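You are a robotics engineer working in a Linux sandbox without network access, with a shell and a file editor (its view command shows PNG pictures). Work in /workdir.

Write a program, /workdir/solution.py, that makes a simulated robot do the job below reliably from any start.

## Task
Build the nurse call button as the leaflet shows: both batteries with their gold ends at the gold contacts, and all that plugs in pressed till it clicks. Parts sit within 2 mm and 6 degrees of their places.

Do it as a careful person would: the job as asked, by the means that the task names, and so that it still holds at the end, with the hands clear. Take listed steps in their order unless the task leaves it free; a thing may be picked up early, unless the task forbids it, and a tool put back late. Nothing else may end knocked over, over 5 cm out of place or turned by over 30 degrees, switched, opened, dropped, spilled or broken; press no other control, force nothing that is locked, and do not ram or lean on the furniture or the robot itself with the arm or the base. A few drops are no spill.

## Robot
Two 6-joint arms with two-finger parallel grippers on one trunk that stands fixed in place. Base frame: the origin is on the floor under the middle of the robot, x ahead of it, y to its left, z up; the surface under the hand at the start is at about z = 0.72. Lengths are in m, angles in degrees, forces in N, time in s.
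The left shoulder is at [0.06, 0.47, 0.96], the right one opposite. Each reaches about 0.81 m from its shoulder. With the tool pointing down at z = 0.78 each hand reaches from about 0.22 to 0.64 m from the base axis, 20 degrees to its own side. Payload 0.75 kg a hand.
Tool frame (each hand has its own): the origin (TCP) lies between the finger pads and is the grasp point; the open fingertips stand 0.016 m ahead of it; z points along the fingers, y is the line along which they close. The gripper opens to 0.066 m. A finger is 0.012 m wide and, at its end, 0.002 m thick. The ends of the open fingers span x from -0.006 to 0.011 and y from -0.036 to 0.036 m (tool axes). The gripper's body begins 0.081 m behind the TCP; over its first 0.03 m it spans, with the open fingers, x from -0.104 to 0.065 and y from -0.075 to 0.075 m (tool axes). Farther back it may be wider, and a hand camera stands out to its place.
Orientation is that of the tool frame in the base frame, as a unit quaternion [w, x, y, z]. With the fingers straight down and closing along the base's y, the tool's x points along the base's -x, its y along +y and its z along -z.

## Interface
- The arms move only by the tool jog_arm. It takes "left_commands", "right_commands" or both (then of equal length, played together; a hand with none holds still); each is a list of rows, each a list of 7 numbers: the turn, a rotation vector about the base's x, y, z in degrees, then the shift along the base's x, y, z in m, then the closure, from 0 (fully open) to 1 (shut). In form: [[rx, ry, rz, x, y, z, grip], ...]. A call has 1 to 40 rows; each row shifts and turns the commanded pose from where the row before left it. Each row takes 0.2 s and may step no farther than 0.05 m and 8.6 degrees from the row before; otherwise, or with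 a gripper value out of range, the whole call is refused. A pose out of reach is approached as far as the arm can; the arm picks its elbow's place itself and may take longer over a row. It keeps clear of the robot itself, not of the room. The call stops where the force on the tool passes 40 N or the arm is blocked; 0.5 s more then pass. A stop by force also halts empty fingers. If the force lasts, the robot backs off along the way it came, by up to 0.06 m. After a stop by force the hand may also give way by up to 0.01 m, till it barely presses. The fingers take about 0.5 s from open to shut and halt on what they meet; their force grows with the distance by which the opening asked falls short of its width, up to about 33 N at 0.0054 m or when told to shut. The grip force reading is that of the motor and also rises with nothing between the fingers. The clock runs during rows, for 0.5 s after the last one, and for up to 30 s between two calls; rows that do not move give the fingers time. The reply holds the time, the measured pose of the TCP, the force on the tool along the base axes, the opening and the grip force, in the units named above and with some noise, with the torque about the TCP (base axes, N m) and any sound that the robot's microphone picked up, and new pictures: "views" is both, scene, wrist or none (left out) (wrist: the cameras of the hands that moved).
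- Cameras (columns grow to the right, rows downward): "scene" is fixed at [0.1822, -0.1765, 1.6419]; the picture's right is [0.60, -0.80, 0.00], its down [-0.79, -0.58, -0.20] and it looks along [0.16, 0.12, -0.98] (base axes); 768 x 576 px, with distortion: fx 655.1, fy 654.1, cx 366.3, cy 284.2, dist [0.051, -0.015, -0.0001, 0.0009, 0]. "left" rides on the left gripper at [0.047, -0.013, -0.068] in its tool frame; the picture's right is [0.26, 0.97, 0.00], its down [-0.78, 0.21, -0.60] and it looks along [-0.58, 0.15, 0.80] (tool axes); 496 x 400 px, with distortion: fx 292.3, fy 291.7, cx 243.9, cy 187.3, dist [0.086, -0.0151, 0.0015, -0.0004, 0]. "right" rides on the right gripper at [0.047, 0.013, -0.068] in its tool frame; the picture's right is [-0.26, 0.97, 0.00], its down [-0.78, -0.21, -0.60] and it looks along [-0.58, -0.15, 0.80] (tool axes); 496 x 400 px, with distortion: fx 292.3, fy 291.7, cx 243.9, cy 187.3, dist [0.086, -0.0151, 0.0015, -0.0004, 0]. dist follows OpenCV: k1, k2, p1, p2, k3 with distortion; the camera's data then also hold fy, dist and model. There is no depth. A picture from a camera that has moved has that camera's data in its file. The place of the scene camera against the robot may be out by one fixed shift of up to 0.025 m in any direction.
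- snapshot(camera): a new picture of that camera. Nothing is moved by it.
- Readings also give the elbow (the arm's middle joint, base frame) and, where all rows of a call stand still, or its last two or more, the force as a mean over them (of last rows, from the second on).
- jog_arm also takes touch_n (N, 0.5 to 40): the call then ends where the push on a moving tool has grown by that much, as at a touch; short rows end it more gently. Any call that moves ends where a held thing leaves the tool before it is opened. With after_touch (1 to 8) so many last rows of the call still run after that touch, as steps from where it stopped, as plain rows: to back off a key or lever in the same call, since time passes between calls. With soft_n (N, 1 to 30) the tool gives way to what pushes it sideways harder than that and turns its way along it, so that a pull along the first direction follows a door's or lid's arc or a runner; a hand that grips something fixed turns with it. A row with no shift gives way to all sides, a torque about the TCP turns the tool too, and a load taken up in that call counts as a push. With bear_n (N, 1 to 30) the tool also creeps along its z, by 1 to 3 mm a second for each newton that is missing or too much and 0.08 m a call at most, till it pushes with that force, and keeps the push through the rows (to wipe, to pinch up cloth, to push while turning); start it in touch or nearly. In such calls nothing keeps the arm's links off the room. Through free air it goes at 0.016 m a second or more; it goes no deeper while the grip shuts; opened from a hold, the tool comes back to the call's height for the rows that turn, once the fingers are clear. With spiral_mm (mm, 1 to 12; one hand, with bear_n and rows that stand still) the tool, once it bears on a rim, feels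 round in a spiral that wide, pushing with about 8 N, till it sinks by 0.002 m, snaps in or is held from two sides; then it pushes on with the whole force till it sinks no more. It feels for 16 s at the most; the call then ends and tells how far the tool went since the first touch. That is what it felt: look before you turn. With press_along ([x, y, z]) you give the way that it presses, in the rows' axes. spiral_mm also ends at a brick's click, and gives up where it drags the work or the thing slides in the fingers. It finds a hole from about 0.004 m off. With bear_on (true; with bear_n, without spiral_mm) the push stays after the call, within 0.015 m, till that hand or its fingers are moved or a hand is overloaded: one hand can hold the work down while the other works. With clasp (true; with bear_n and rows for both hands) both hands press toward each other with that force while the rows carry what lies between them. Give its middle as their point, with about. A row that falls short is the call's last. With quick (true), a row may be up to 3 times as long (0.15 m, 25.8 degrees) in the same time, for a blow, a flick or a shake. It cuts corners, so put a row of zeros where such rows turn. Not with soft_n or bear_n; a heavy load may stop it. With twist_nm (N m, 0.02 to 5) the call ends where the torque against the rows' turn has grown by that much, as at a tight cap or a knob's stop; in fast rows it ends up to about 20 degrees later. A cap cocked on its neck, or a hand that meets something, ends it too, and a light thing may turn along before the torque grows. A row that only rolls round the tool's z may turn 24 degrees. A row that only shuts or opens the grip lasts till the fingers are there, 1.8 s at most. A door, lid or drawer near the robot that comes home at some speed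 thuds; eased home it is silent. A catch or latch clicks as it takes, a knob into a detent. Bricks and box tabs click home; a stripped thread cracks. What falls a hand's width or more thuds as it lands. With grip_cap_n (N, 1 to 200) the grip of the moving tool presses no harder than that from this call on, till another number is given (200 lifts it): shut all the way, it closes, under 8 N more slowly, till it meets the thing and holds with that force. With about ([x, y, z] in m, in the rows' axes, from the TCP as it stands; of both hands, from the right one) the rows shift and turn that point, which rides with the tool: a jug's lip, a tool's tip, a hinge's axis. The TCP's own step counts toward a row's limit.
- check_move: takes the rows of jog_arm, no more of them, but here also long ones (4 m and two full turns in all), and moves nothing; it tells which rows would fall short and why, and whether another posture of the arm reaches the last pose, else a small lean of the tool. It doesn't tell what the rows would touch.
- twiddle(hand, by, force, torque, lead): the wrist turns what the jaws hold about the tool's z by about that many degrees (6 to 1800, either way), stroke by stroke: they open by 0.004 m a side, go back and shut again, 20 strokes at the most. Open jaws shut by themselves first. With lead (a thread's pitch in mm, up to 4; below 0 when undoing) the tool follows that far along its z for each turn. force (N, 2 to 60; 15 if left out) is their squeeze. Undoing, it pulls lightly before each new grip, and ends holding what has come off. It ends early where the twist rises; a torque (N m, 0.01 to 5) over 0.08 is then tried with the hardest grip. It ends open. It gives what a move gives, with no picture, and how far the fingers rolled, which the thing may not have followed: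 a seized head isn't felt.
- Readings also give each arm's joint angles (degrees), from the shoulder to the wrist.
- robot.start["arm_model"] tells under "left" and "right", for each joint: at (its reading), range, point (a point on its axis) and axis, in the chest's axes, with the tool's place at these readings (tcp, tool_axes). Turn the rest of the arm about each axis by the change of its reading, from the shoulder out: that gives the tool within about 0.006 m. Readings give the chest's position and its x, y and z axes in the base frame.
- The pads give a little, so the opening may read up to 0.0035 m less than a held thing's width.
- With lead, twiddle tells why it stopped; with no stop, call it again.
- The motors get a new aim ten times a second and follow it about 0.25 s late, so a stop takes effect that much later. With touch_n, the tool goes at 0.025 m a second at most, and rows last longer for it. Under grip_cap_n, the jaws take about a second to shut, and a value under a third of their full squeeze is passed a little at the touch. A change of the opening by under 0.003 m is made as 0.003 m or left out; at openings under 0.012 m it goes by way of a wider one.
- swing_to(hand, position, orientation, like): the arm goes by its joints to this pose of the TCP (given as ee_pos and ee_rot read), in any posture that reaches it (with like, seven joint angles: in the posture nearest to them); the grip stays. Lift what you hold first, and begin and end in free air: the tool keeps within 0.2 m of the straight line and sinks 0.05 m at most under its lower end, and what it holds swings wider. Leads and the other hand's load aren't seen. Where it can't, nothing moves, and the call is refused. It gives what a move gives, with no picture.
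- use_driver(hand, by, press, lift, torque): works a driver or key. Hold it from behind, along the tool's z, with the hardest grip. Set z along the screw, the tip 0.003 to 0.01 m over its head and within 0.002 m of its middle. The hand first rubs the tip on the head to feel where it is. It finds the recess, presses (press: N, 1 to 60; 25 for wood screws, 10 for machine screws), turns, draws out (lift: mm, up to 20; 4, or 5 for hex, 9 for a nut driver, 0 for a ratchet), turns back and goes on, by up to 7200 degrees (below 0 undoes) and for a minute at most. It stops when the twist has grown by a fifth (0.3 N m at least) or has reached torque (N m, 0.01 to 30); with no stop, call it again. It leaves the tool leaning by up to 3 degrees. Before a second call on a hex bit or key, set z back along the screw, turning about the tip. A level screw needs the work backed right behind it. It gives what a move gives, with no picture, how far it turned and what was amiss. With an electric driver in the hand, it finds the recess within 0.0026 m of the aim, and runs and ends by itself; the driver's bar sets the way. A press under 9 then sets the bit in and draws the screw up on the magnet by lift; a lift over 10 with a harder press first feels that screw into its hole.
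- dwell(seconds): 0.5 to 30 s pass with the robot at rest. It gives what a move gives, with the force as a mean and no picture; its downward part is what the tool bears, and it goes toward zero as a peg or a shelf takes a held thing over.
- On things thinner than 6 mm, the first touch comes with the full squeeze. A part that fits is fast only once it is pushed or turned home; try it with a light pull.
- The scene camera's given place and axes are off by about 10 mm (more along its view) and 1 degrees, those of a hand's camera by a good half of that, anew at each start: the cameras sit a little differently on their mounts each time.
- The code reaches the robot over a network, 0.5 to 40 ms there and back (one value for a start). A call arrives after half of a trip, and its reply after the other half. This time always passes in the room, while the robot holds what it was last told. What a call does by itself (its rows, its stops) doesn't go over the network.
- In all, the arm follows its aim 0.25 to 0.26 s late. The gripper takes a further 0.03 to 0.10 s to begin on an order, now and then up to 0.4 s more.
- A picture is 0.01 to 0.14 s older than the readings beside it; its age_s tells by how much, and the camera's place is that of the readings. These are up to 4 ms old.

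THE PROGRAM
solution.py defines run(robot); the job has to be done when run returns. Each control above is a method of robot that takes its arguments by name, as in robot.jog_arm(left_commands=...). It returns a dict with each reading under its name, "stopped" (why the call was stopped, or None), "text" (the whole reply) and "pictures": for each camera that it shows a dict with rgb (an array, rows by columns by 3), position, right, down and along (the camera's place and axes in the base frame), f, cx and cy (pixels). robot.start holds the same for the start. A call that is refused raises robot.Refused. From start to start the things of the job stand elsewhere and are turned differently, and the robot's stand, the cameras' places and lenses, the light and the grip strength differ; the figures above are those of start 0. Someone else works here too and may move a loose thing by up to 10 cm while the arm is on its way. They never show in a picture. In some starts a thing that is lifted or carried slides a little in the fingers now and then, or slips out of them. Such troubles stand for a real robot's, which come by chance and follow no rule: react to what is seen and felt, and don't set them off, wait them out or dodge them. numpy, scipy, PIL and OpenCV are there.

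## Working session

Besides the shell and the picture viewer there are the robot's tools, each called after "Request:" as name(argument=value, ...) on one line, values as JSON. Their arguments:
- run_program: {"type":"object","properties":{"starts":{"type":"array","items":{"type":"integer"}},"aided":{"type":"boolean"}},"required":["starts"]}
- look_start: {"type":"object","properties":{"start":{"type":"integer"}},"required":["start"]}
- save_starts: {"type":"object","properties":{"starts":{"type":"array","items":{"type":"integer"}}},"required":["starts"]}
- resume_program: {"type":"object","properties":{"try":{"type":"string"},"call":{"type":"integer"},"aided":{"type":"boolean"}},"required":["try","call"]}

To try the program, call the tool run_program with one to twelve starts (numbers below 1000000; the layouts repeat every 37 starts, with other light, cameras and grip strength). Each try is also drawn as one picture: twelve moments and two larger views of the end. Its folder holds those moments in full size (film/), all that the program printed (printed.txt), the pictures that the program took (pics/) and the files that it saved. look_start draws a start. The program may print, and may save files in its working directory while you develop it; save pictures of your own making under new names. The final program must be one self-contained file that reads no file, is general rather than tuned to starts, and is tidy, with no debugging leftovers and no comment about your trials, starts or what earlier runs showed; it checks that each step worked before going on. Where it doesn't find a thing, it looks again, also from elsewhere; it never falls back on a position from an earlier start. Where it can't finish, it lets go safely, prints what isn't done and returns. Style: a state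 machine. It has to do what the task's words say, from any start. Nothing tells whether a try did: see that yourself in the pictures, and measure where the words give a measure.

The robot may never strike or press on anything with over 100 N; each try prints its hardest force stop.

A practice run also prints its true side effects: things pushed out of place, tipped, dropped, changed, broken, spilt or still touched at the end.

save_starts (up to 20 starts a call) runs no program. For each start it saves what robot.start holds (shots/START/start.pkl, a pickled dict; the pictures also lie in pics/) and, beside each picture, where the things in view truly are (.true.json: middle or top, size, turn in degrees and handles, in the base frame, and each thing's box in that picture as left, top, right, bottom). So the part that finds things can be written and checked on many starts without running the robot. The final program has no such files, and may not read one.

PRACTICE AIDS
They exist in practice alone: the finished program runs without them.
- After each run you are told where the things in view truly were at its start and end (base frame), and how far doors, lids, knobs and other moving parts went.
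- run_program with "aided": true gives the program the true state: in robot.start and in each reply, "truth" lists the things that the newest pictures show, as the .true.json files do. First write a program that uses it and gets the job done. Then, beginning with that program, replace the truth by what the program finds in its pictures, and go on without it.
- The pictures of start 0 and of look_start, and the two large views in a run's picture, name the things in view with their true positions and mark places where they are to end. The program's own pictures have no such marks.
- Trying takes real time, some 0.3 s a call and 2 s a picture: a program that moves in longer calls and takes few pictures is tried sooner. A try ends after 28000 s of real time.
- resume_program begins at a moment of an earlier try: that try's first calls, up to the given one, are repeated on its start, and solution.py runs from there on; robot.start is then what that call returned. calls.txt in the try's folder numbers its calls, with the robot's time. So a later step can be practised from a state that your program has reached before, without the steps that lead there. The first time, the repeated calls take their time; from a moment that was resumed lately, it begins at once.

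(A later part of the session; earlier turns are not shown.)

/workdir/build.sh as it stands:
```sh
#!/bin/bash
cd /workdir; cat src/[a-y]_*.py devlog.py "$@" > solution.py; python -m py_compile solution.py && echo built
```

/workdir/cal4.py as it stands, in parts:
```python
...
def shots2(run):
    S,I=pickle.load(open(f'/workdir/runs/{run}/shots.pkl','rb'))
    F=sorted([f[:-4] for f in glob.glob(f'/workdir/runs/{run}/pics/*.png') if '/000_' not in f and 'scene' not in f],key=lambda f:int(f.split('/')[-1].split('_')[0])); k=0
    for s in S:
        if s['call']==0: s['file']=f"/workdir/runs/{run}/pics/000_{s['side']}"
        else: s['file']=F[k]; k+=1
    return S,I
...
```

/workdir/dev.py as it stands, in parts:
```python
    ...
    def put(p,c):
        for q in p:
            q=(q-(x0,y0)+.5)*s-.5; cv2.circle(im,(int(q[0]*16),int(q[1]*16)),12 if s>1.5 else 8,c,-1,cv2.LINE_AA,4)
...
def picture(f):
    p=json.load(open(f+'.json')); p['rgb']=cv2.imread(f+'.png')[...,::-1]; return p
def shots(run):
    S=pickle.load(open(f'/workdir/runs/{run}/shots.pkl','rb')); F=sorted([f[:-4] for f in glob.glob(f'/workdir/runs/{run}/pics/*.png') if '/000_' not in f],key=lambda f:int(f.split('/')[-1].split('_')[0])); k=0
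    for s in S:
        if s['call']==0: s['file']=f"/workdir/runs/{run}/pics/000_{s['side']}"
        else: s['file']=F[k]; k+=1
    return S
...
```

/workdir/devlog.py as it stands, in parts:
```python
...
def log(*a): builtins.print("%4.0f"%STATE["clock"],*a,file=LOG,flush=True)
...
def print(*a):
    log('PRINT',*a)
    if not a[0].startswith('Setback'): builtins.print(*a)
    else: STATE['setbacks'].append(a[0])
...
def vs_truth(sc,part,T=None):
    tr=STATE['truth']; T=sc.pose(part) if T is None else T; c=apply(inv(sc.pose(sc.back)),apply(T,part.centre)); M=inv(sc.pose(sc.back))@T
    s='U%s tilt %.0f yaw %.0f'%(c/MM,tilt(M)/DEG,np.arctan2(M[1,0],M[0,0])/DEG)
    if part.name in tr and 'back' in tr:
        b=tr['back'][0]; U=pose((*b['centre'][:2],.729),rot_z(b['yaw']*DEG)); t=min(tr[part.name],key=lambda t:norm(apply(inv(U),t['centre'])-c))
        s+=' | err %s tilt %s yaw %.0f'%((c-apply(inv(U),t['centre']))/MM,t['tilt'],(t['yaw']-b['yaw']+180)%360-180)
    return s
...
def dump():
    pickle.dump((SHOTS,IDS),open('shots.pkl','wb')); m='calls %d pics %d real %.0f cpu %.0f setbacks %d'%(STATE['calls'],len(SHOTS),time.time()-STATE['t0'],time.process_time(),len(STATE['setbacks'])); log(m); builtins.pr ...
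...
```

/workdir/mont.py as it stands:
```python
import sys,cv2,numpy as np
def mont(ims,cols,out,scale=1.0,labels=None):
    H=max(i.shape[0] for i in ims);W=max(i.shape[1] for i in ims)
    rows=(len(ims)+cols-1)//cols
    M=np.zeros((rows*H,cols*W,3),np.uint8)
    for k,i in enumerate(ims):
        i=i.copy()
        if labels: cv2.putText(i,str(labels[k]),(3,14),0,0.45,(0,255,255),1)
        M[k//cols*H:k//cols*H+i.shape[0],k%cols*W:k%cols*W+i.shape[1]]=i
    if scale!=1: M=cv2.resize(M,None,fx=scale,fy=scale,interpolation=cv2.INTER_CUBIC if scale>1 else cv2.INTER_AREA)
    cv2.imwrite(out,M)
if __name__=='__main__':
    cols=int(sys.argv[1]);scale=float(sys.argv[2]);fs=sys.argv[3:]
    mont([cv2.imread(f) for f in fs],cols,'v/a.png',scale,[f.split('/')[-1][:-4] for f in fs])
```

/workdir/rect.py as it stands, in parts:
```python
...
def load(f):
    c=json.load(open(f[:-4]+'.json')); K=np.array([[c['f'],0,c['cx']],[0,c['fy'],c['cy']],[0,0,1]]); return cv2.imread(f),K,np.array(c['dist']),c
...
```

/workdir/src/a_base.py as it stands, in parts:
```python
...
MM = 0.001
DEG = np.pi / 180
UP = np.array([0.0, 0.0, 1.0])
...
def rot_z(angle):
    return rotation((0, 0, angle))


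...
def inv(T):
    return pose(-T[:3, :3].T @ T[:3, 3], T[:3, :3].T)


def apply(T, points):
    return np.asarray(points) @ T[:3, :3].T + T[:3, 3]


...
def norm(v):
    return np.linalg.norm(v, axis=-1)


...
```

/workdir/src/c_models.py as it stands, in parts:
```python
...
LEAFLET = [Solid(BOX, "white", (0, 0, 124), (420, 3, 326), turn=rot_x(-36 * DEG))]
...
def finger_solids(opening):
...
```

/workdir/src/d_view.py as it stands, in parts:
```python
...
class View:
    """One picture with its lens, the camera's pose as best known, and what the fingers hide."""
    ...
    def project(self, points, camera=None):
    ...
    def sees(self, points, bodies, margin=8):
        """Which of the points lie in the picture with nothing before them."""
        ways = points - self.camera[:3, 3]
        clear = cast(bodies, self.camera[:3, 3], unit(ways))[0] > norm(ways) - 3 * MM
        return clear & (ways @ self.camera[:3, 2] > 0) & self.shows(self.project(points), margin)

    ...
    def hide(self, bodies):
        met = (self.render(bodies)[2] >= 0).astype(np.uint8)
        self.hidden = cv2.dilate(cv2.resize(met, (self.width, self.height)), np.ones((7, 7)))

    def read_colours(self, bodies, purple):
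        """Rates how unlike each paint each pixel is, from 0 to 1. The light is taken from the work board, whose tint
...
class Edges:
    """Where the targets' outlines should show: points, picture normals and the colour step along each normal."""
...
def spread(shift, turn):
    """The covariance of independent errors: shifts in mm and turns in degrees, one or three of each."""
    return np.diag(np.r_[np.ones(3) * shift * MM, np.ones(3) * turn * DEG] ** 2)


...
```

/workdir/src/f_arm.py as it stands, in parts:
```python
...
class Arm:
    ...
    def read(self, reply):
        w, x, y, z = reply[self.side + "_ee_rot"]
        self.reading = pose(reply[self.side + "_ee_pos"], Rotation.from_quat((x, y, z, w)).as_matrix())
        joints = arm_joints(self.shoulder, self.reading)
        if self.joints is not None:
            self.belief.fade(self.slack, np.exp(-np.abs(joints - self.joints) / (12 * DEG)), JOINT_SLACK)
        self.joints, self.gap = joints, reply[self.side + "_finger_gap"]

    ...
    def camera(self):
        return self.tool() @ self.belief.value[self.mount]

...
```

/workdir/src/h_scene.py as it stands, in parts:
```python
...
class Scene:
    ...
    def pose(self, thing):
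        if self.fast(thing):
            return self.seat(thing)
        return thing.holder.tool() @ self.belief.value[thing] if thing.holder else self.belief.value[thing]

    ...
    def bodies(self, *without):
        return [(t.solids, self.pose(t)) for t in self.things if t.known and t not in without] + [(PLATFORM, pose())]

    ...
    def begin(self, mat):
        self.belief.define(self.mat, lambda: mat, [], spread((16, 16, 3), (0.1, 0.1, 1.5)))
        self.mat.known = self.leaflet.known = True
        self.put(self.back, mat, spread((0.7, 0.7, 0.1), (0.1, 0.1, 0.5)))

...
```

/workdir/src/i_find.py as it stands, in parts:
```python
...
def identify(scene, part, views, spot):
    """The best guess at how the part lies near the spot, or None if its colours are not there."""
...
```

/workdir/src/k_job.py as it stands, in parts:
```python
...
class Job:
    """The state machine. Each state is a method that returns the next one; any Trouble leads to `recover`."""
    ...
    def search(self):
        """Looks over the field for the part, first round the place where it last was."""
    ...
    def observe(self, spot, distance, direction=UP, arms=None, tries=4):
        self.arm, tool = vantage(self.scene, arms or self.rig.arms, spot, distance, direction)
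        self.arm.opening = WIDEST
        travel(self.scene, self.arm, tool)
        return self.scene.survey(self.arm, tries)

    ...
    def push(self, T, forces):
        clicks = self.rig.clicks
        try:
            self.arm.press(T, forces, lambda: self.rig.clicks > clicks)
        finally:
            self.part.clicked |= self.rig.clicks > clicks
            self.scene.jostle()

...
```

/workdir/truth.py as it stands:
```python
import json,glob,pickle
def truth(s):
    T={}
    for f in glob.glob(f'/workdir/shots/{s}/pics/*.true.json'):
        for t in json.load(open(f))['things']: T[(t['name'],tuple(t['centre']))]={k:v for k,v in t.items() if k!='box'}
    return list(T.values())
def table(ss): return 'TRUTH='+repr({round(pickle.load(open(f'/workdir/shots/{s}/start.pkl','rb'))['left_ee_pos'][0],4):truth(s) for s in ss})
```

```bash
cd /workdir && awk '$1>=645' runs/014_start0/log.txt | grep -v "^ *[0-9]* *id[0-9]" | cut -c1-150 | grep -v "push" | head -120
```

```text
 645 - check cover right #382 cpu 103   
 646    v84 work board ok 73/74 s0.4 [0.3 0.  0.1] [ 0.  0. -0.]
 646    v84 cover ok 209/211 s1.1 [-1.1 -0.4 -1.2] [-0.1  0.2 -0.1]
 646 - decide cover right #384 cpu 104 U[ 0.1 -0.2 17.4] tilt 0 yaw -0 | err [ 0.1 -0.2 -1.6] tilt 0 yaw 0 [ 0.2 -1.1  0.2] 
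 646 == next_part cover right #384 cpu 104   
 646 - examine lens right #384 cpu 104   
 650    v85 work board ok 74/74 s1.8 [-1.2 -0.5 -1.1] [ 0.  -0.  -0.2]
 650    v85 back ok 72/72 s0.8 [-0.4 -0.5 -0.2] [-0.   0.1 -0.1]
 650    v85 cover ok 87/94 s1.2 [-0.3 -0.1  0. ] [ 0.  0. -0.]
 650    v85 lens ok 75/75 s1.3 [-0.2  0.1 -0.6] [0.3 0.4 0. ]
 650 - decide lens right #386 cpu 104 U[107.7 -72.6   7.2] tilt 1 yaw 90 | err [ 0.7  0.4 -0.8] tilt 0 yaw -98 [186.7 -27.9   0.9] 
 650 - plan lens right #386 cpu 104   
 650    carry 24 cost 0.0 ('right', 'w18', 'z in part', array([ 0.,  0., -1.]), 'lean at pick 1') 0.0s
 650 - pick lens right #386 cpu 104   
 653    v86 work board ok 74/75 s0.5 [-0.4 -0.4 -0.1] [-0.1  0.   0. ]
 653    v86 back ok 49/49 s0.6 [0.4 0.  0.2] [ 0. -0.  0.]
 653    v86 cover ok 110/120 s1.3 [-0.4  0.   0.1] [ 0. -0. -0.]
 653    v86 lens ok 83/83 s1.6 [ 0.7  0.3 -0.8] [ 0.2 -0.5 -0.1]
 655    v87 work board ok 41/41 s0.5 [-0.  -0.3  0. ] [-0.   0.  -0.1]
 655    v87 back ok 38/38 s1.0 [ 0.3 -0.1  0.2] [-0.  0.  0.]
 655    v87 cover ok 51/51 s2.1 [-0.3  0.  -0.5] [0.1 0.1 0.1]
 655    v87 lens ok 96/106 s1.2 [ 0.9  0.  -0.4] [-0.1 -0.2 -0.1]
 656    settle [-0.4 -2.  -1.2] -> [0.5 0.8 1.1] [ 0.1 -0.3  0.1] 2
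 659    settle [-0.7  0.3 -0. ] -> [-0.5  0.3  0.1] [-0.1  0.2  0. ] 1
 663 - deliver lens right #396 cpu 105 U[107.7 -71.4  37.3] tilt 1 yaw 120 | err [-0.3  1.6 -2.7] tilt 1 yaw -96  [-0.5  0.  -0.4] [-0.   0.1 -0. ]
 663    v88 work board ok 27/30 s0.5 [ 0.  -0.4  0.1] [-0. -0. -0.]
 663    v88 back ok 25/28 s0.9 [ 0.1 -0.2  0. ] [-0.  0. -0.]
 663    v88 cover ok 40/42 s2.5 [-0.6  0.  -0.6] [-0.   0.1  0.2]
 663    v88 lens ok 39/58 s2.4 [ 0.4 -0.8 -0.4] [ 0.4 -0.4  0.1]
 663 - insert lens right #397 cpu 105   [-0.3 -0.8  0.1] [-0.1 -0.4 -0.1]
 668    v89 work board ok 28/28 s1.8 [-1.4  0.   1.2] [ 0. -0. -0.]
 668    v89 back ok 16/16 s0.3 [-0.1 -0.1  0. ] [-0.   0.  -0.1]
 668    v89 cover ok 137/146 s3.4 [ 0.4 -0.5 -1.3] [-0.   0.2 -0.2]
 668    v89 lens ok 56/57 s0.8 [-0.1 -0.   0.5] [ 0.5 -0.3  0. ]
 670    v90 work board ok 27/27 s2.0 [-1.1 -0.5  1.3] [ 0.  -0.1  0.1]
 670    v90 back ok 16/16 s1.3 [-0.4 -0.   0.1] [-0.   0.   0.1]
 670    v90 cover ok 135/143 s2.3 [ 0.3  0.  -0.6] [ 0.   0.2 -0.1]
 670    v90 lens ok 53/58 s1.1 [-0.1 -0.   0.3] [ 0.8 -0.5  0.3]
 678    settle [-0.5 -2.2 -8. ] -> [-0.4 -1.2 -0.6] [-0.1  0.1 -0.1] 8
 690    v91 work board ok 30/30 s1.9 [-1.3 -1.   1.1] [ 0.  -0.1  0.1]
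 690    v91 back ok 23/23 s0.9 [-0.8 -0.4 -0. ] [-0.   0.   0.1]
 690    v91 cover ok 115/124 s2.8 [ 0.3 -0.2 -0.7] [ 0.   0.3 -0.1]
 690    v91 lens BAD 46/57 s6.7 [1.8 1.5 4.1] [ 0.6 -0.6 -0.1]
 690    v91 lens ok 46/60 s1.8 [1.8 1.8 4.6] [ 3.  -2.1  0.5]
 695 - check lens right #422 cpu 106   
 696    v92 work board ok 45/51 s2.5 [-0.   0.1  2. ] [-0.  -0.2  0.1]
 696    v92 back ok 21/21 s0.3 [-0.1 -0.1  0. ] [-0.   0.   0.1]
 696    v92 cover ok 147/169 s2.1 [ 0.1  0.2 -0.6] [-0.   0.2  0.1]
 696    v92 lens ok 55/59 s5.4 [-1.9 -1.2 -7.2] [ 0.2 -2.8  0. ]
 696 - decide lens right #424 cpu 106 U[-63.2  -2.2  31.3] tilt 3 yaw 0 | err [-2.2  3.8 -9.7] tilt 0 yaw -80 [ 2.5 -4.2  2.8] 
 696 - press lens right #424 cpu 106   
 698    v93 work board ok 24/24 s2.3 [-0.3  0.1  1.8] [ 0.  -0.2  0. ]
 698    v93 back ok 17/17 s0.6 [-0.3 -0.2  0. ] [-0.  0.  0.]
 698    v93 cover ok 119/136 s2.1 [ 0.2  0.1 -0.5] [-0.   0.2 -0.1]
 705    settle [-0.3  2.6 -8. ] -> [-3.1  0.1 -1.6] [-0.6  0.6  0.2] 8
 716    #442 stopped in row 4 (right hand): the force on the tool passed its limit at 40 N (the readings are from after the stop); the commanded pose 
 719 - check lens right #444 cpu 106   
 720    v94 work board ok 40/47 s2.6 [-0.1 -0.5  2.2] [ 0.  -0.2  0.1]
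 720    v94 back ok 15/15 s0.7 [-0.7 -0.   0. ] [-0.   0.  -0.1]
 720    v94 cover ok 138/146 s1.9 [ 0.1 -0.  -0.7] [-0.   0.1  0. ]
 720 - examine lens right #446 cpu 106   
 726    v95 work board ok 20/20 s1.3 [ 1.4 -0.2  0.4] [ 0.  -0.1 -0.1]
 726    v95 cover ok 161/164 s1.8 [-1.  -0.1 -0.1] [-0.1  0.1  0. ]
 726    v95 lens ok 83/87 s1.6 [ 0.   0.1 -1. ] [-0.3 -0.  -0. ]
 726 - decide lens right #450 cpu 107 U[-61.3  -6.8  39.1] tilt 0 yaw 90 | err [-0.3 -0.8 -1.9] tilt 0 yaw -81 [7.4 3.7 0.3] 
 726 - plan lens right #450 cpu 107   
 726    carry 24 cost 0.0 ('right', 'w18', 'z in part', array([ 0.,  0., -1.]), 'lean at pick 0') 0.0s
 726 - pick lens right #450 cpu 107   
 731    v96 work board ok 50/50 s2.5 [-0.6 -1.1  1.8] [-0.2 -0.2  0. ]
 731    v96 back ok 18/18 s0.2 [-0.  0. -0.] [ 0.  0. -0.]
 731    v96 cover ok 133/155 s2.1 [ 0.1  0.7 -0.6] [0.  0.2 0.1]
 731    v96 lens ok 79/81 s1.8 [ 1.2  0.1 -0.5] [-0.2 -0.5  0. ]
 732    v97 work board ok 37/37 s1.6 [-0.9  0.1  0.7] [ 0.1 -0.1 -0.1]
 732    v97 back ok 22/22 s0.4 [-0.2 -0.1 -0. ] [-0.  0. -0.]
 732    v97 cover ok 133/159 s2.1 [ 0.1 -0.1 -0.5] [-0.   0.3  0.1]
 732    v97 lens ok 90/107 s1.4 [ 0.9  0.4 -0.4] [-0.2 -0.3 -0. ]
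 733    settle [2.2 1.3 1.4] -> [-0.4  0.9  0.8] [-0.  -0.1 -0. ] 1
 739    settle [ 5.5 -1.5  5.5] -> [2.9 1.1 2.7] [ 0.2 -0.6 -0.1] 5
 739 PRINT Setback: the fingers do not get round the lens.
 739 - recover lens right #461 cpu 108   
 741 == next_part lens right #462 cpu 108   
 741 - examine lens right #462 cpu 108   
 744    v98 work board ok 17/17 s1.0 [1.2 0.2 0.2] [ 0.1 -0.1 -0.1]
 744    v98 cover ok 150/158 s1.7 [-1.1 -0.6 -0.1] [-0.2  0.2  0. ]
 744    v98 lens ok 81/83 s1.6 [ 0.   0.1 -1.1] [ 0.  -0.1 -0. ]
 744 - decide lens right #464 cpu 108 U[-61.3  -6.8  39.2] tilt 1 yaw 90 | err [-0.3 -0.8 -1.8] tilt 0 yaw -81 [7.4 3.7 0.6] 
 744 - plan lens right #464 cpu 108   
 744    carry 24 cost 0.2 ('right', 'w18', 'z in part', array([ 0.,  0., -1.]), 'lean at pick 0') 0.0s
 744 - pick lens right #464 cpu 109   
 747    v99 work board ok 63/63 s1.5 [-0.8  0.2  1.1] [ 0.1 -0.1  0.1]
 747    v99 back ok 45/45 s0.6 [ 0.2 -0.4  0. ] [-0. -0. -0.]
 747    v99 cover ok 152/172 s1.7 [-0.2  0.  -0.5] [0.  0.1 0. ]
 747    v99 lens ok 71/81 s1.9 [ 1.2 -0.5 -0.6] [-0.2 -0.5 -0. ]
 748    v100 work board ok 48/48 s1.2 [-0.8 -0.   0.7] [ 0.  -0.1  0. ]
 748    v100 back ok 39/39 s0.2 [0. 0. 0.] [ 0. -0. -0.]
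 748    v100 cover ok 121/164 s1.6 [-0.2 -0.4 -0.2] [0.  0.1 0. ]
 748    v100 lens ok 92/104 s1.2 [ 0.8  0.1 -0.3] [-0.3 -0.3 -0.2]
 751    settle [ 0.2  1.4 -2.4] -> [-1.  -0.1 -1.1] [-0.2 -0.2  0.3] 3
 754    settle [ 4.9 -3.9  3.5] -> [ 0.3 -0.3  0.2] [ 0.1 -0.1 -0.1] 1
 758 - deliver lens right #475 cpu 109 U[-60.9  -3.7  70.2] tilt 1 yaw 104 | err [-0.9  1.3 -2.8] tilt 0 yaw -81  [-0.4  0.  -0.9] [ 0.  -0.1 -0. ]
 758    v101 work board ok 53/53 s1.5 [-0.5  0.   1.1] [ 0.  -0.1  0.1]
 758    v101 back ok 43/43 s0.3 [0.1 0.1 0. ] [ 0. -0.  0.]
 758    v101 cover ok 164/183 s1.7 [-0.2 -0.1 -0.2] [ 0.1  0.2 -0. ]
 758    v101 lens ok 54/58 s2.4 [ 0.8 -0.7  0.1] [ 0.5 -0.8  0.6]
 758 - insert lens right #476 cpu 109   [-0.8 -0.8 -1. ] [-0.3 -1.  -0.7]
 760    v102 work board ok 30/30 s1.7 [-0.6  0.   1.3] [ 0.  -0.1  0. ]
 760    v102 back ok 18/18 s0.1 [-0. -0.  0.] [-0.  0. -0.]
 760    v102 cover ok 141/165 s2.5 [ 0.2 -0.2 -0.8] [-0.1  0.2  0.1]
 760    v102 lens ok 56/58 s1.0 [-0.   0.1  0.1] [ 0.8 -0.4  0.5]
 762    v103 work board ok 28/28 s1.5 [-0.7  0.   1. ] [ 0.  -0.1 -0. ]
 762    v103 back ok 19/19 s0.5 [-0.2 -0.1 -0. ] [-0.  0. -0.]
 762    v103 cover ok 125/150 s1.6 [ 0.2  0.1 -0.3] [ 0.   0.2 -0.1]
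 762    v103 lens ok 54/58 s0.6 [-0.1  0.1  0.1] [ 0.3 -0.3  0.1]
 769    settle [ 1.2 -1.2 -2.2] -> [-0.1 -0.1 -1.5] [-0.1  0.2  0. ] 8
 782    v104 work board ok 26/26 s1.1 [-0.7 -0.1  0.7] [-0.  -0.   0.1]
 782    v104 back ok 18/18 s0.3 [-0.3 -0.2 -0. ] [-0.  0.  0.]
 782    v104 cover ok 113/120 s2.0 [ 0.3 -0.1 -0.5] [-0.   0.2 -0.1]
 782    v104 lens ok 40/60 s5.2 [0.6 1.1 3.7] [-0.1 -0.3 -0.6]
 787 - check lens right #501 cpu 110   
 788    v105 work board ok 35/41 s2.2 [-0.2  0.1  1.8] [ 0.1 -0.2  0. ]
```

```bash
cd /workdir && cat > sm.py <<'EOF'
import sys,re
# compact summary of a run
for run in sys.argv[1:]:
    print('=====',run); L=open(f'runs/{run}/log.txt').read().split('\n'); line=''; push=[]
    for l in L:
        m=re.match(r'\s*(\d+) (-|==) (\w+) (circuit board|\w+) (\w+) #(\d+)',l)
        if push and 'push' not in l and '#' not in l[:12]: line+=' ['+' '.join(push)+']'; push=[]
        if m:
            st=m[3]
            if st=='next_part':
                if line: print(line)
                line=''
            elif not line: line=f'{m[1]}s #{m[6]} {m[4]}: {st[:4]}'
            elif st in('pick','press'): line+=f' {st}({m[5][0]})'
            elif st not in('decide','plan','deliver'): line+=' '+st[:4]
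        elif 'push' in l and re.match(r'\s*\d+\s+push',l):
            v=re.findall(r'-?\d+\.\d*',l); push.append('%.1f'%float(v[2]))
        elif 'snap' in l[:30]: push.append('*')
        elif 'stopped' in l[:25] or 'out of reach' in l: push.append('STOP:'+l[8:70].strip())
        elif 'PRINT' in l: line+=' <<'+l.split('PRINT')[1].replace('Setback: ','').strip()[:60]+'>>'
        elif 'Error' in l or 'calls ' in l: line+=' '+l
    print(line)
EOF
python sm.py 014_start4 014_start10
```

```text
===== 014_start4
0s #0 None: get_ find surv
43s #19 circuit board: exam pick(l) inse [5.8 6.2 6.1] <<the circuit board did not go in.>> reco inse [0.2 -0.2 -0.2] chec
116s #69 buzzer: exam pick(l) inse [2.4 0.7 -1.3 -3.5 * -6.4 -4.3] chec
162s #102 lamp: exam pick(l) inse [2.9 1.6 0.5 * -3.4 -3.3] chec
204s #134 radio: exam pick(l) inse [-0.8 -1.0 -1.0 -1.0 -1.1 -1.3 -4.8 -5.4 -6.7] chec press(l) [5.1 3.9 * 1.7 2.7] chec
303s #198 switch: exam pick(l) inse [1.3 0.8 * -2.7 -3.0] chec
356s #232 battery: exam pick(r) inse [1.1 -0.2 * -4.7 -4.8] chec
409s #265 battery: exam pick(r) inse [0.7 -0.7 * -4.7 -4.5] chec
446s #293 cover: exam pick(l) inse [-1.4 -3.9 -4.1 -3.9 -4.1 -4.0 * -5.1 -5.0] chec
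516s #337 lens: exam pick(l) inse [-1.0 -2.9 -3.3 -3.5 -3.6 -3.5 -3.5 -3.7 -3.3] chec press(l) [2.5 1.6 * 0.4 0.8] chec
586s #392 key: exam <<the key is not where it was.>> reco
599s #396 key: exam pick(r) inse [1.2 -2.0 * -3.4 -2.8] chec
645s #431 None: fini <<The call button is built.>>  653 calls 432 pics 95 real 772 cpu 50 setbacks 2
===== 014_start10
0s #0 None: get_ find surv
44s #19 circuit board: exam pick(l) inse [1.0 0.8 0.8] chec
121s #59 buzzer: exam pick(r) inse [1.8 -0.4 -2.6 * -5.8 -5.7] chec
174s #96 lamp: exam pick(l) inse [3.8 3.3 3.0 2.0 * -2.6 -2.1] chec press(l) [1.6 1.2 0.8 0.7 0.7 0.9 0.8 0.7 STOP:#145 stopped in row 3 (right hand): the force on the tool pass 1.4] chec
263s #149 radio: exam pick(r) inse [-0.1 -1.4 -2.6 -4.2 -4.4 -4.6 -4.7 -5.0 -4.8] chec press(r) [3.7 3.4 2.6 * -0.5 -0.4] chec
374s #210 switch: exam pick(r) inse [1.1 0.2 -1.2 * -4.7 -4.7] chec
427s #247 battery: exam pick(r) inse [1.5 0.0 -1.0 * -4.7 -4.9] chec
468s #280 battery: exam pick(r) inse [0.7 -0.6 * -3.8 -4.2] chec
519s #314 cover: exam pick(r) inse [-0.5 -3.3 -3.5 -3.6 -3.7 -3.8 * -4.4 -4.4] chec
582s #350 lens: exam pick(r) inse [0.2 0.0 -4.1 * -6.5 -6.5] chec
625s #385 key: exam pick(r) inse [0.1 -2.4 * -3.4 -3.4] chec
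664s #417 None: fini <<The call button is built.>>  670 calls 418 pics 92 real 840 cpu 53 setbacks 0
```

```bash
cd /workdir && cat > tl.py <<'EOF'
import pickle,sys,numpy as np
run=sys.argv[1]; S,I=pickle.load(open(f'runs/{run}/shots.pkl','rb'))
for name in sys.argv[2:]:
    last=None; print(name,end=': ')
    for n,s in enumerate(S):
        t=s['truth'].get(name); b=s['truth'].get('back')
        if not t or not b: continue
        b=b[0]; a=np.radians(b['yaw']); R=np.array([[np.cos(a),np.sin(a),0],[-np.sin(a),np.cos(a),0],[0,0,1]])
        v=[(*(R@(np.array(x['centre'])-(*b['centre'][:2],.729))*1000).round().astype(int).tolist(),'t%d'%x['tilt'],'y%d'%((x['yaw']-b['yaw']+180)%360-180)) for x in t]
        if v!=last: print(f"v{n}#{s['call']}",*[' '.join(map(str,x)) for x in v],end=' | ')
        last=v
    print()
EOF
python tl.py 014_start0 radio switch; python tl.py 014_start10 radio switch lamp buzzer;  python tl.py 014_start4 radio switch
```

```text
radio: v2#8 -259 -95 6 t0 y54 | v23#86 -260 -95 6 t0 y54 | v31#130 -260 -94 6 t0 y54 | v44#185 -257 -95 37 t0 y55 | v45#187 -130 -121 12 t0 y0 | v46#197 -126 -118 6 t0 y0 | v51#213 -127 -116 38 t0 y-1 | v52#215 9 -2 54 t1 y-179 | v53#217 13 -4 29 t1 y-180 | v54#235 11 -6 18 t0 y-180 | v61#273 11 -5 18 t1 y-175 | v68#305 11 -4 18 t0 y-175 | v74#327 11 -5 18 t0 y-175 | v84#384 10 -5 18 t0 y-175 | v91#420 11 -4 18 t0 y-176 | v104#499 11 -5 18 t0 y-176 | v105#503 11 -4 18 t0 y-176 | v107#515 11 -5 18 t0 y-176 | v116#553 11 -6 18 t0 y-176 | 
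switch: v2#8 -190 -50 7 t0 y0 | v23#86 -191 -50 7 t0 y0 | v31#130 -191 -49 7 t0 y0 | v54#235 -191 -50 7 t0 y0 | v58#253 -188 -50 38 t1 y0 | v59#256 -8 -1 50 t2 y-90 | v60#258 -10 0 28 t2 y-91 | v61#273 -12 0 19 t1 y-91 | v74#327 -12 0 19 t0 y-91 | v84#384 -13 0 19 t0 y-91 | v91#420 -12 0 19 t0 y-91 | v92#424 -12 1 19 t0 y-91 | v94#446 -12 0 19 t0 y-91 | v116#553 -12 -1 19 t0 y-91 | 
radio: v2#8 -195 -170 6 t0 y-76 | v24#96 -195 -169 6 t0 y-76 | v33#149 -196 -169 6 t0 y-76 | v39#173 -195 -173 38 t6 y-77 | v40#176 15 -5 51 t8 y179 | v41#178 13 -5 28 t7 y179 | v42#194 11 -5 21 t4 y177 | v43#198 11 -5 22 t0 y177 | v45#210 12 -6 18 t0 y177 | v52#247 11 -6 18 t1 y176 | v59#280 11 -5 18 t1 y176 | 
switch: v2#8 -165 -82 7 t0 y75 | v24#96 -165 -81 7 t0 y75 | v33#149 -166 -81 7 t0 y75 | v42#194 -165 -82 7 t0 y75 | v49#226 -164 -82 37 t0 y75 | v50#229 -11 1 53 t1 y-1 | v51#231 -9 -1 28 t2 y-1 | v52#247 -12 0 19 t1 y-2 | 
lamp: v2#8 -249 -154 7 t0 y-19 | v24#96 -249 -153 7 t0 y-19 | v28#112 -251 -154 37 t1 y-20 | v29#114 -66 -1 50 t1 y-169 | v30#116 -67 -2 27 t1 y-169 | v31#129 -65 0 19 t1 y-169 | v33#149 -64 0 19 t1 y-169 | v39#173 -64 0 19 t0 y-169 | v42#194 -64 1 19 t0 y-169 | v43#198 -64 0 19 t0 y-169 | v45#210 -63 0 19 t0 y-169 | v52#247 -64 -1 19 t1 y-165 | v59#280 -64 0 19 t1 y-165 | v67#301 -64 0 19 t0 y-165 | v77#350 -64 0 19 t0 y-164 | v84#385 -64 0 19 t0 y-165 | 
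buzzer: v2#8 45 -56 6 t0 y37 | v21#76 45 -57 36 t0 y38 | v22#78 -38 -1 54 t2 y158 | v23#80 -41 -1 32 t3 y158 | v24#96 -40 0 18 t4 y158 | v30#116 -40 0 18 t3 y158 | v31#129 -41 0 19 t2 y155 | v33#149 -40 1 19 t2 y155 | v42#194 -40 1 18 t2 y155 | v43#198 -40 0 18 t2 y155 | v45#210 -39 0 18 t2 y155 | v52#247 -40 0 19 t2 y156 | v56#264 -40 0 19 t2 y155 | v58#268 -40 0 19 t2 y156 | v59#280 -40 0 19 t1 y155 | v68#314 -40 0 19 t1 y156 | v84#385 -40 0 19 t1 y155 | 
radio: v2#8 -211 -183 6 t0 y-29 | v27#102 -210 -182 6 t0 y-29 | v40#155 -213 -187 35 t2 y-29 | v41#157 13 -7 58 t11 y0 | v42#159 15 -5 37 t11 y0 | v43#178 10 -4 20 t10 y-2 | v44#182 11 -5 22 t0 y-2 | v46#198 11 -5 18 t3 y-2 | v52#218 11 -5 18 t2 y-2 | v53#232 11 -5 19 t2 y-1 | v57#248 10 -5 19 t2 y-1 | v60#265 11 -5 19 t2 y-1 | v83#377 10 -5 19 t2 y-1 | v84#381 11 -5 19 t2 y-1 | 
switch: v2#8 -109 -36 7 t0 y-5 | v27#102 -108 -35 7 t0 y-5 | v43#178 -110 -36 7 t0 y-5 | v44#182 -109 -36 7 t0 y-5 | v46#198 -110 -36 7 t0 y-5 | v50#214 -110 -36 38 t1 y-4 | v51#216 -11 0 54 t1 y-180 | v52#218 -11 0 29 t1 y179 | v53#232 -12 0 19 t1 y179 | v57#248 -13 0 19 t1 y179 | v60#265 -12 0 19 t1 y-180 | v83#377 -13 0 19 t1 y-180 | v84#381 -12 0 19 t1 y-180 | 
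```

```bash
cd /workdir && cat > har.py <<'EOF'
from dev import *
from cal4 import shots2
class R: pass
_jobs={}
_runs={}
def load(run):
    if run not in _runs: _runs[run]=shots2(run)
    return _runs[run]
def scene_for(run,rec):
    """A Scene as it was at a record (IDS or SHOTS entry)."""
    r=R(); r.start=pickle.load(open('shots/0/start.pkl','rb')); job=Job(r); sc=job.scene
    P=rec['poses']; sc.begin(P[0]); sc.leaflet.place=inv(P[0])@P[1]
    for i,T in P.items():
        if i>=2: sc.put(sc.things[i],T,spread(1,1))
    for i in rec['seated']: sc.things[i].seated=True
    return job,sc
def view_for(run,job,n,local=None):
    S,I=load(run); s=S[n]; sc=job.scene; v=View(picture(s['file'])); v.n=n
    arm=v.arm=job.rig.arms[s['side']=='right']; sc.belief.value[arm.mount]=inv(s['tool'])@s['camera']
    v.local=inv(s['poses'][0])@s['camera'] if local is None else local
    v.camera=sc.pose(sc.mat)@v.local; v.fingers=finger_solids(s['gap']); tool=v.camera@inv(sc.belief.value[arm.mount])
    v.hide([(v.fingers,tool)]); v.read_colours(sc.bodies(),s['purple']); v.hide([(v.fingers,tool),(LEAFLET,sc.pose(sc.leaflet))]); v.tool=tool
    return v
def true_place(rec,sc,name):
    b=rec['truth']['back'][0]; U=pose((*b['centre'][:2],.729),rot_z(b['yaw']*DEG))
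    return [(apply(sc.pose(sc.back)@inv(U),t['centre']),t['tilt'],t['yaw']-b['yaw']) for t in rec['truth'].get(name,[])]
def crop(v,c,r,size=150,draw_=None):
    px=v.project(c); w=max(int(r*v.focal[0]/norm(c-v.camera[:3,3])),8); s=size/(2*w)
    M=np.array([[s,0,size/2-s*px[0]],[0,s,size/2-s*px[1]]]); im=cv2.warpAffine(v.rgb[...,::-1],M,(size,size),flags=cv2.INTER_CUBIC)
    im=(255*(im/np.percentile(v.rgb,99.5)).clip(0,1)**.7).astype(np.uint8).copy()
    if draw_:
        e=Edges(v,[draw_[0]],draw_[1],3)
        if len(e.points):
            o,g=e.search(v,2)
            for p,ok in zip(e.pixels,(abs(o)<1.2)&(g>.15)): q=M@np.r_[p,1]; cv2.circle(im,(int(q[0]*16),int(q[1]*16)),12,(0,255,0) if ok else (0,0,255),-1,cv2.LINE_AA,4)
    return im
def label(im,*t):
    for k,x in enumerate(t): cv2.putText(im,x,(2,11+12*k),0,.38,(0,255,255),1,cv2.LINE_AA)
    return im
def sheet(ims,cols,f='v/a.png'):
    ims=list(ims); ims+= [0*ims[0]]*(-len(ims)%cols)
    if os.path.exists(f): os.remove(f)
    cv2.imwrite(f,np.vstack([np.hstack(ims[i:i+cols]) for i in range(0,len(ims),cols)]))
RUNS=sorted(r for r in os.listdir('runs') if r>='012')
EOF
cat > t5.py <<'EOF'
from har import *
ims=[]
for run in RUNS:
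    S,I=load(run); recs=[r for r in I if r['part']==6 and len(r['views'])==3][:1]
    for r in recs:
        job,sc=scene_for(run,r); c,tl,yw=true_place(r,sc,'radio')[0]
        for n,local in r['views']:
            v=view_for(run,job,n,local); ims.append(label(crop(v,c,.021,200),f'{run[4:]} v{n} tilt {tl}'))
sheet(ims,6)
EOF
python t5.py
```

```text
(no output)
```

View /workdir/v/a.png

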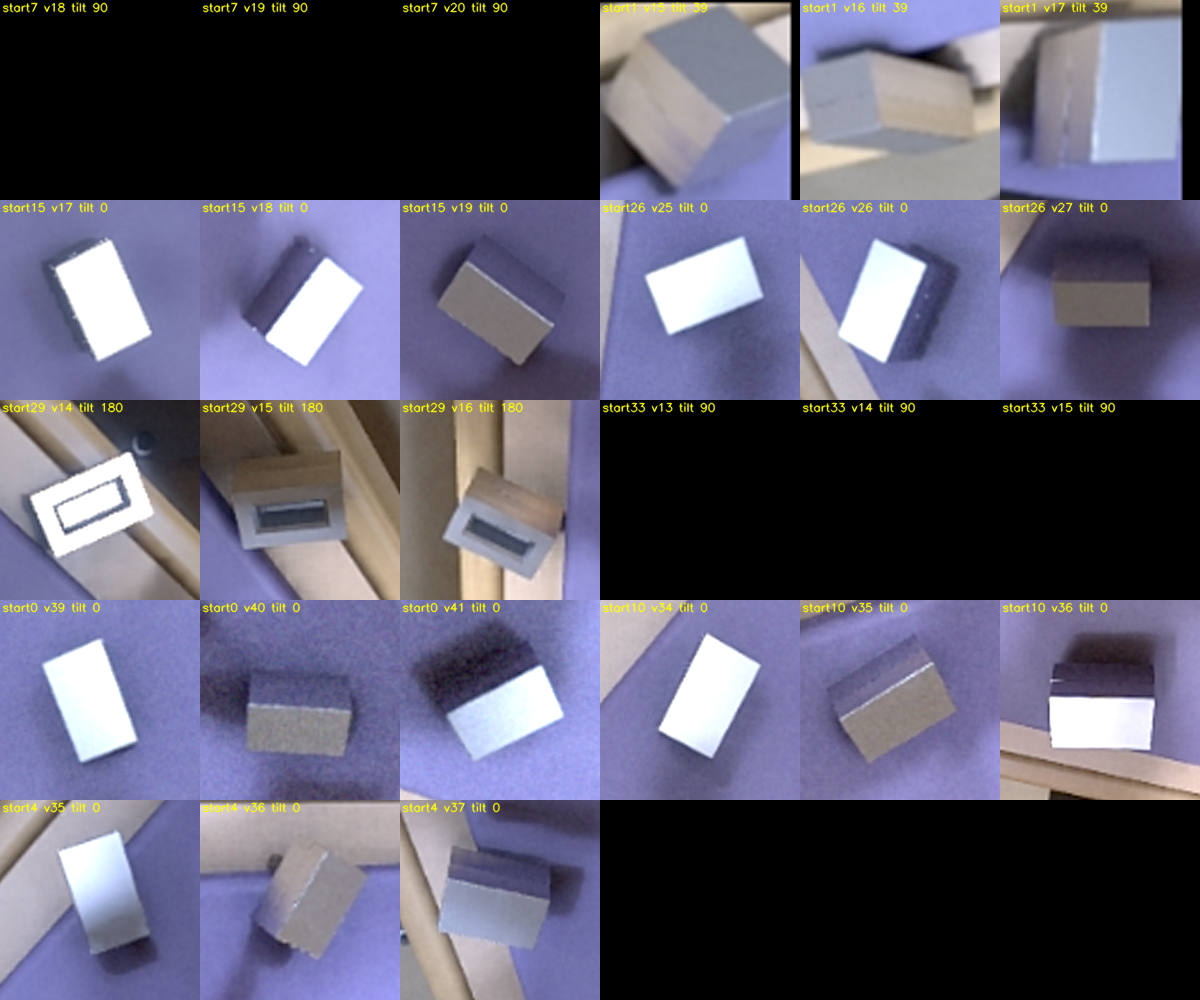

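```bash
cd /workdir && cat > t5.py <<'EOF'
from har import *
ims=[]
for run in ['012_start7','013_start25','013_start32','013_start33','013_start1','013_start29']:
    S,I=load(run); k=0
    for n,s in enumerate(S):
        if 0 not in s['poses'] or 'radio' not in s['truth']: continue
        job,sc=scene_for(run,s); c,tl,yw=true_place(s,sc,'radio')[0]
        v=View(picture(s['file'])); v.camera=s['camera']
        if not v.sees(c[None],[(finger_solids(s['gap']),s['tool'])],15)[0] or k>7: continue
        k+=1; ims.append(label(crop(v,c,.024,150),f'{run[4:]} v{n} t{tl}','%.0f'%(norm(c-v.camera[:3,3])/MM)))
sheet(ims,8)
EOF
python t5.py
```

```text
(no output)
```

View /workdir/v/a.png

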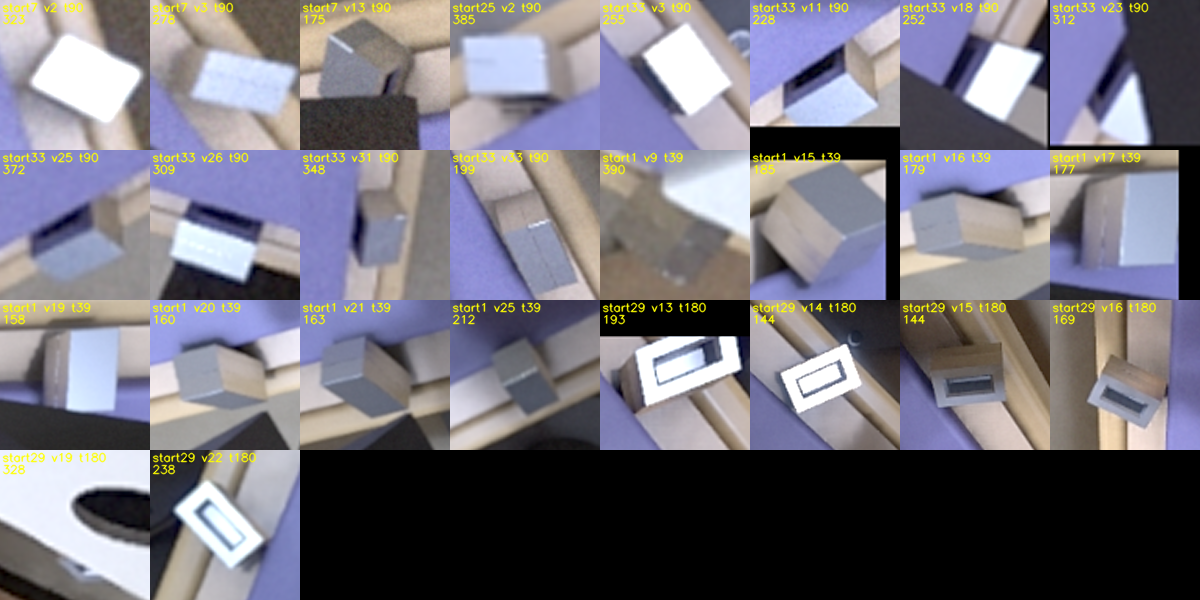

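```bash
cd /workdir && python - <<'EOF'
from truth import truth
import numpy as np
for s in range(37):
    T=truth(s); b=[t for t in T if 'back' in t['name']][0]; a=np.radians(b['yaw']); R=np.array([[np.cos(a),np.sin(a),0],[-np.sin(a),np.cos(a),0],[0,0,1]]); o=[]
    for t in T:
        u=(R@(np.array(t['centre'])-(*b['centre'][:2],.729))*1000).round().astype(int).tolist()
        if any(k in t['name'] for k in('leaflet','work','back')): continue
        if (t['tilt']>3 and 'battery' not in t['name']) or u[2]<5 or ('battery' in t['name'] and u[2]>8): o.append('%s %s t%d y%d'%(t['name'].split()[-1],u,t['tilt'],(t['yaw']-b['yaw']+180)%360-180))
    if o or len(T)<13: print(s,len(T),b['centre'][:2],' | '.join(o))
EOF
cat > probe2.py <<'EOF'
def run(robot):
    try:
        job=Job(robot); s=job.get_ready
        for _ in range(3): s=s()
        sc=job.scene; tr=STATE['truth']; b=tr['back'][0]; U=pose((*b['centre'][:2],.729),rot_z(b['yaw']*DEG))
        for p in sc.parts: log('SURVEY',p.name,vs_truth(sc,p) if p.known else 'UNKNOWN')
        for p in sc.parts[1:-1]+sc.parts[-1:]:
            for t in tr.get(p.name,[]) if p is not sc.parts[6] else []:
                if p.name=='radio' or (t['tilt']>3 and p.name!='battery') or t['centre'][2]<.734 or (p.name=='battery' and t['centre'][2]>.7375):
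                    spot=apply(sc.pose(sc.back)@inv(U),t['centre']); views=[]
                    for k in range(5):
                        try: views.append(job.observe(spot,0.125+p.radius,UP+(k>0)*0.85*rot_z((t['yaw']+90*k)*DEG)[0:3,0]))
                        except Trouble as e: log('TROUBLE',e)
                    log('SET',p.name,t); identify(sc,p,views,spot); IDS[-1]['set']=t
    except Exception: log(traceback.format_exc()); builtins.print('CRASH',traceback.format_exc()[-300:])
    dump()
EOF
./build.sh probe2.py
```

```text
1 12 [0.51, -0.135] module [-25, -192, 2] t39 y-180
3 13 [0.51, -0.035] key [302, -186, 4] t27 y-18
6 13 [0.51, 0.015] cell [52, -199, -2] t117 y-177 | lens [305, -177, 0] t90 y-91
7 13 [0.56, 0.015] lamp [-322, -172, -3] t90 y-40 | module [-238, -199, -3] t90 y102
11 13 [0.51, -0.035] lamp [-80, -194, -3] t90 y-3 | lens [336, -185, 0] t90 y-93
12 13 [0.46, -0.035] lamp [-247, 93, -3] t90 y172
15 13 [0.51, 0.065] lamp [-250, -194, -2] t0 y-40 | lens [-90, -205, 1] t121 y21
18 13 [0.46, 0.015] lens [134, -200, 0] t90 y0
20 13 [0.46, -0.135] lamp [-270, -193, -2] t0 y-86 | key [-146, -196, 4] t29 y-133
25 13 [0.491, 0.018] module [-85, -195, -3] t90 y-44 | key [128, -196, 4] t28 y48
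26 13 [0.51, 0.015] lamp [-298, -159, -2] t0 y-136 | key [234, -195, 4] t31 y39 | lens [235, 99, 0] t90 y2
27 12 [0.56, 0.065] lamp [-330, -173, -2] t86 y-73
29 13 [0.51, 0.015] module [-13, -198, -3] t180 y156
30 13 [0.51, -0.085] lens [30, -207, 0] t90 y178
32 12 [0.56, -0.035] module [-171, -205, -3] t90 y91 | key [270, -195, 4] t31 y-18
33 13 [0.46, -0.135] module [-174, -193, -3] t90 y38 | key [-43, -196, 4] t30 y11
34 12 [0.56, -0.085] lens [41, -200, 0] t90 y1
36 13 [0.46, 0.015] key [271, -195, 4] t31 y-32
built
```

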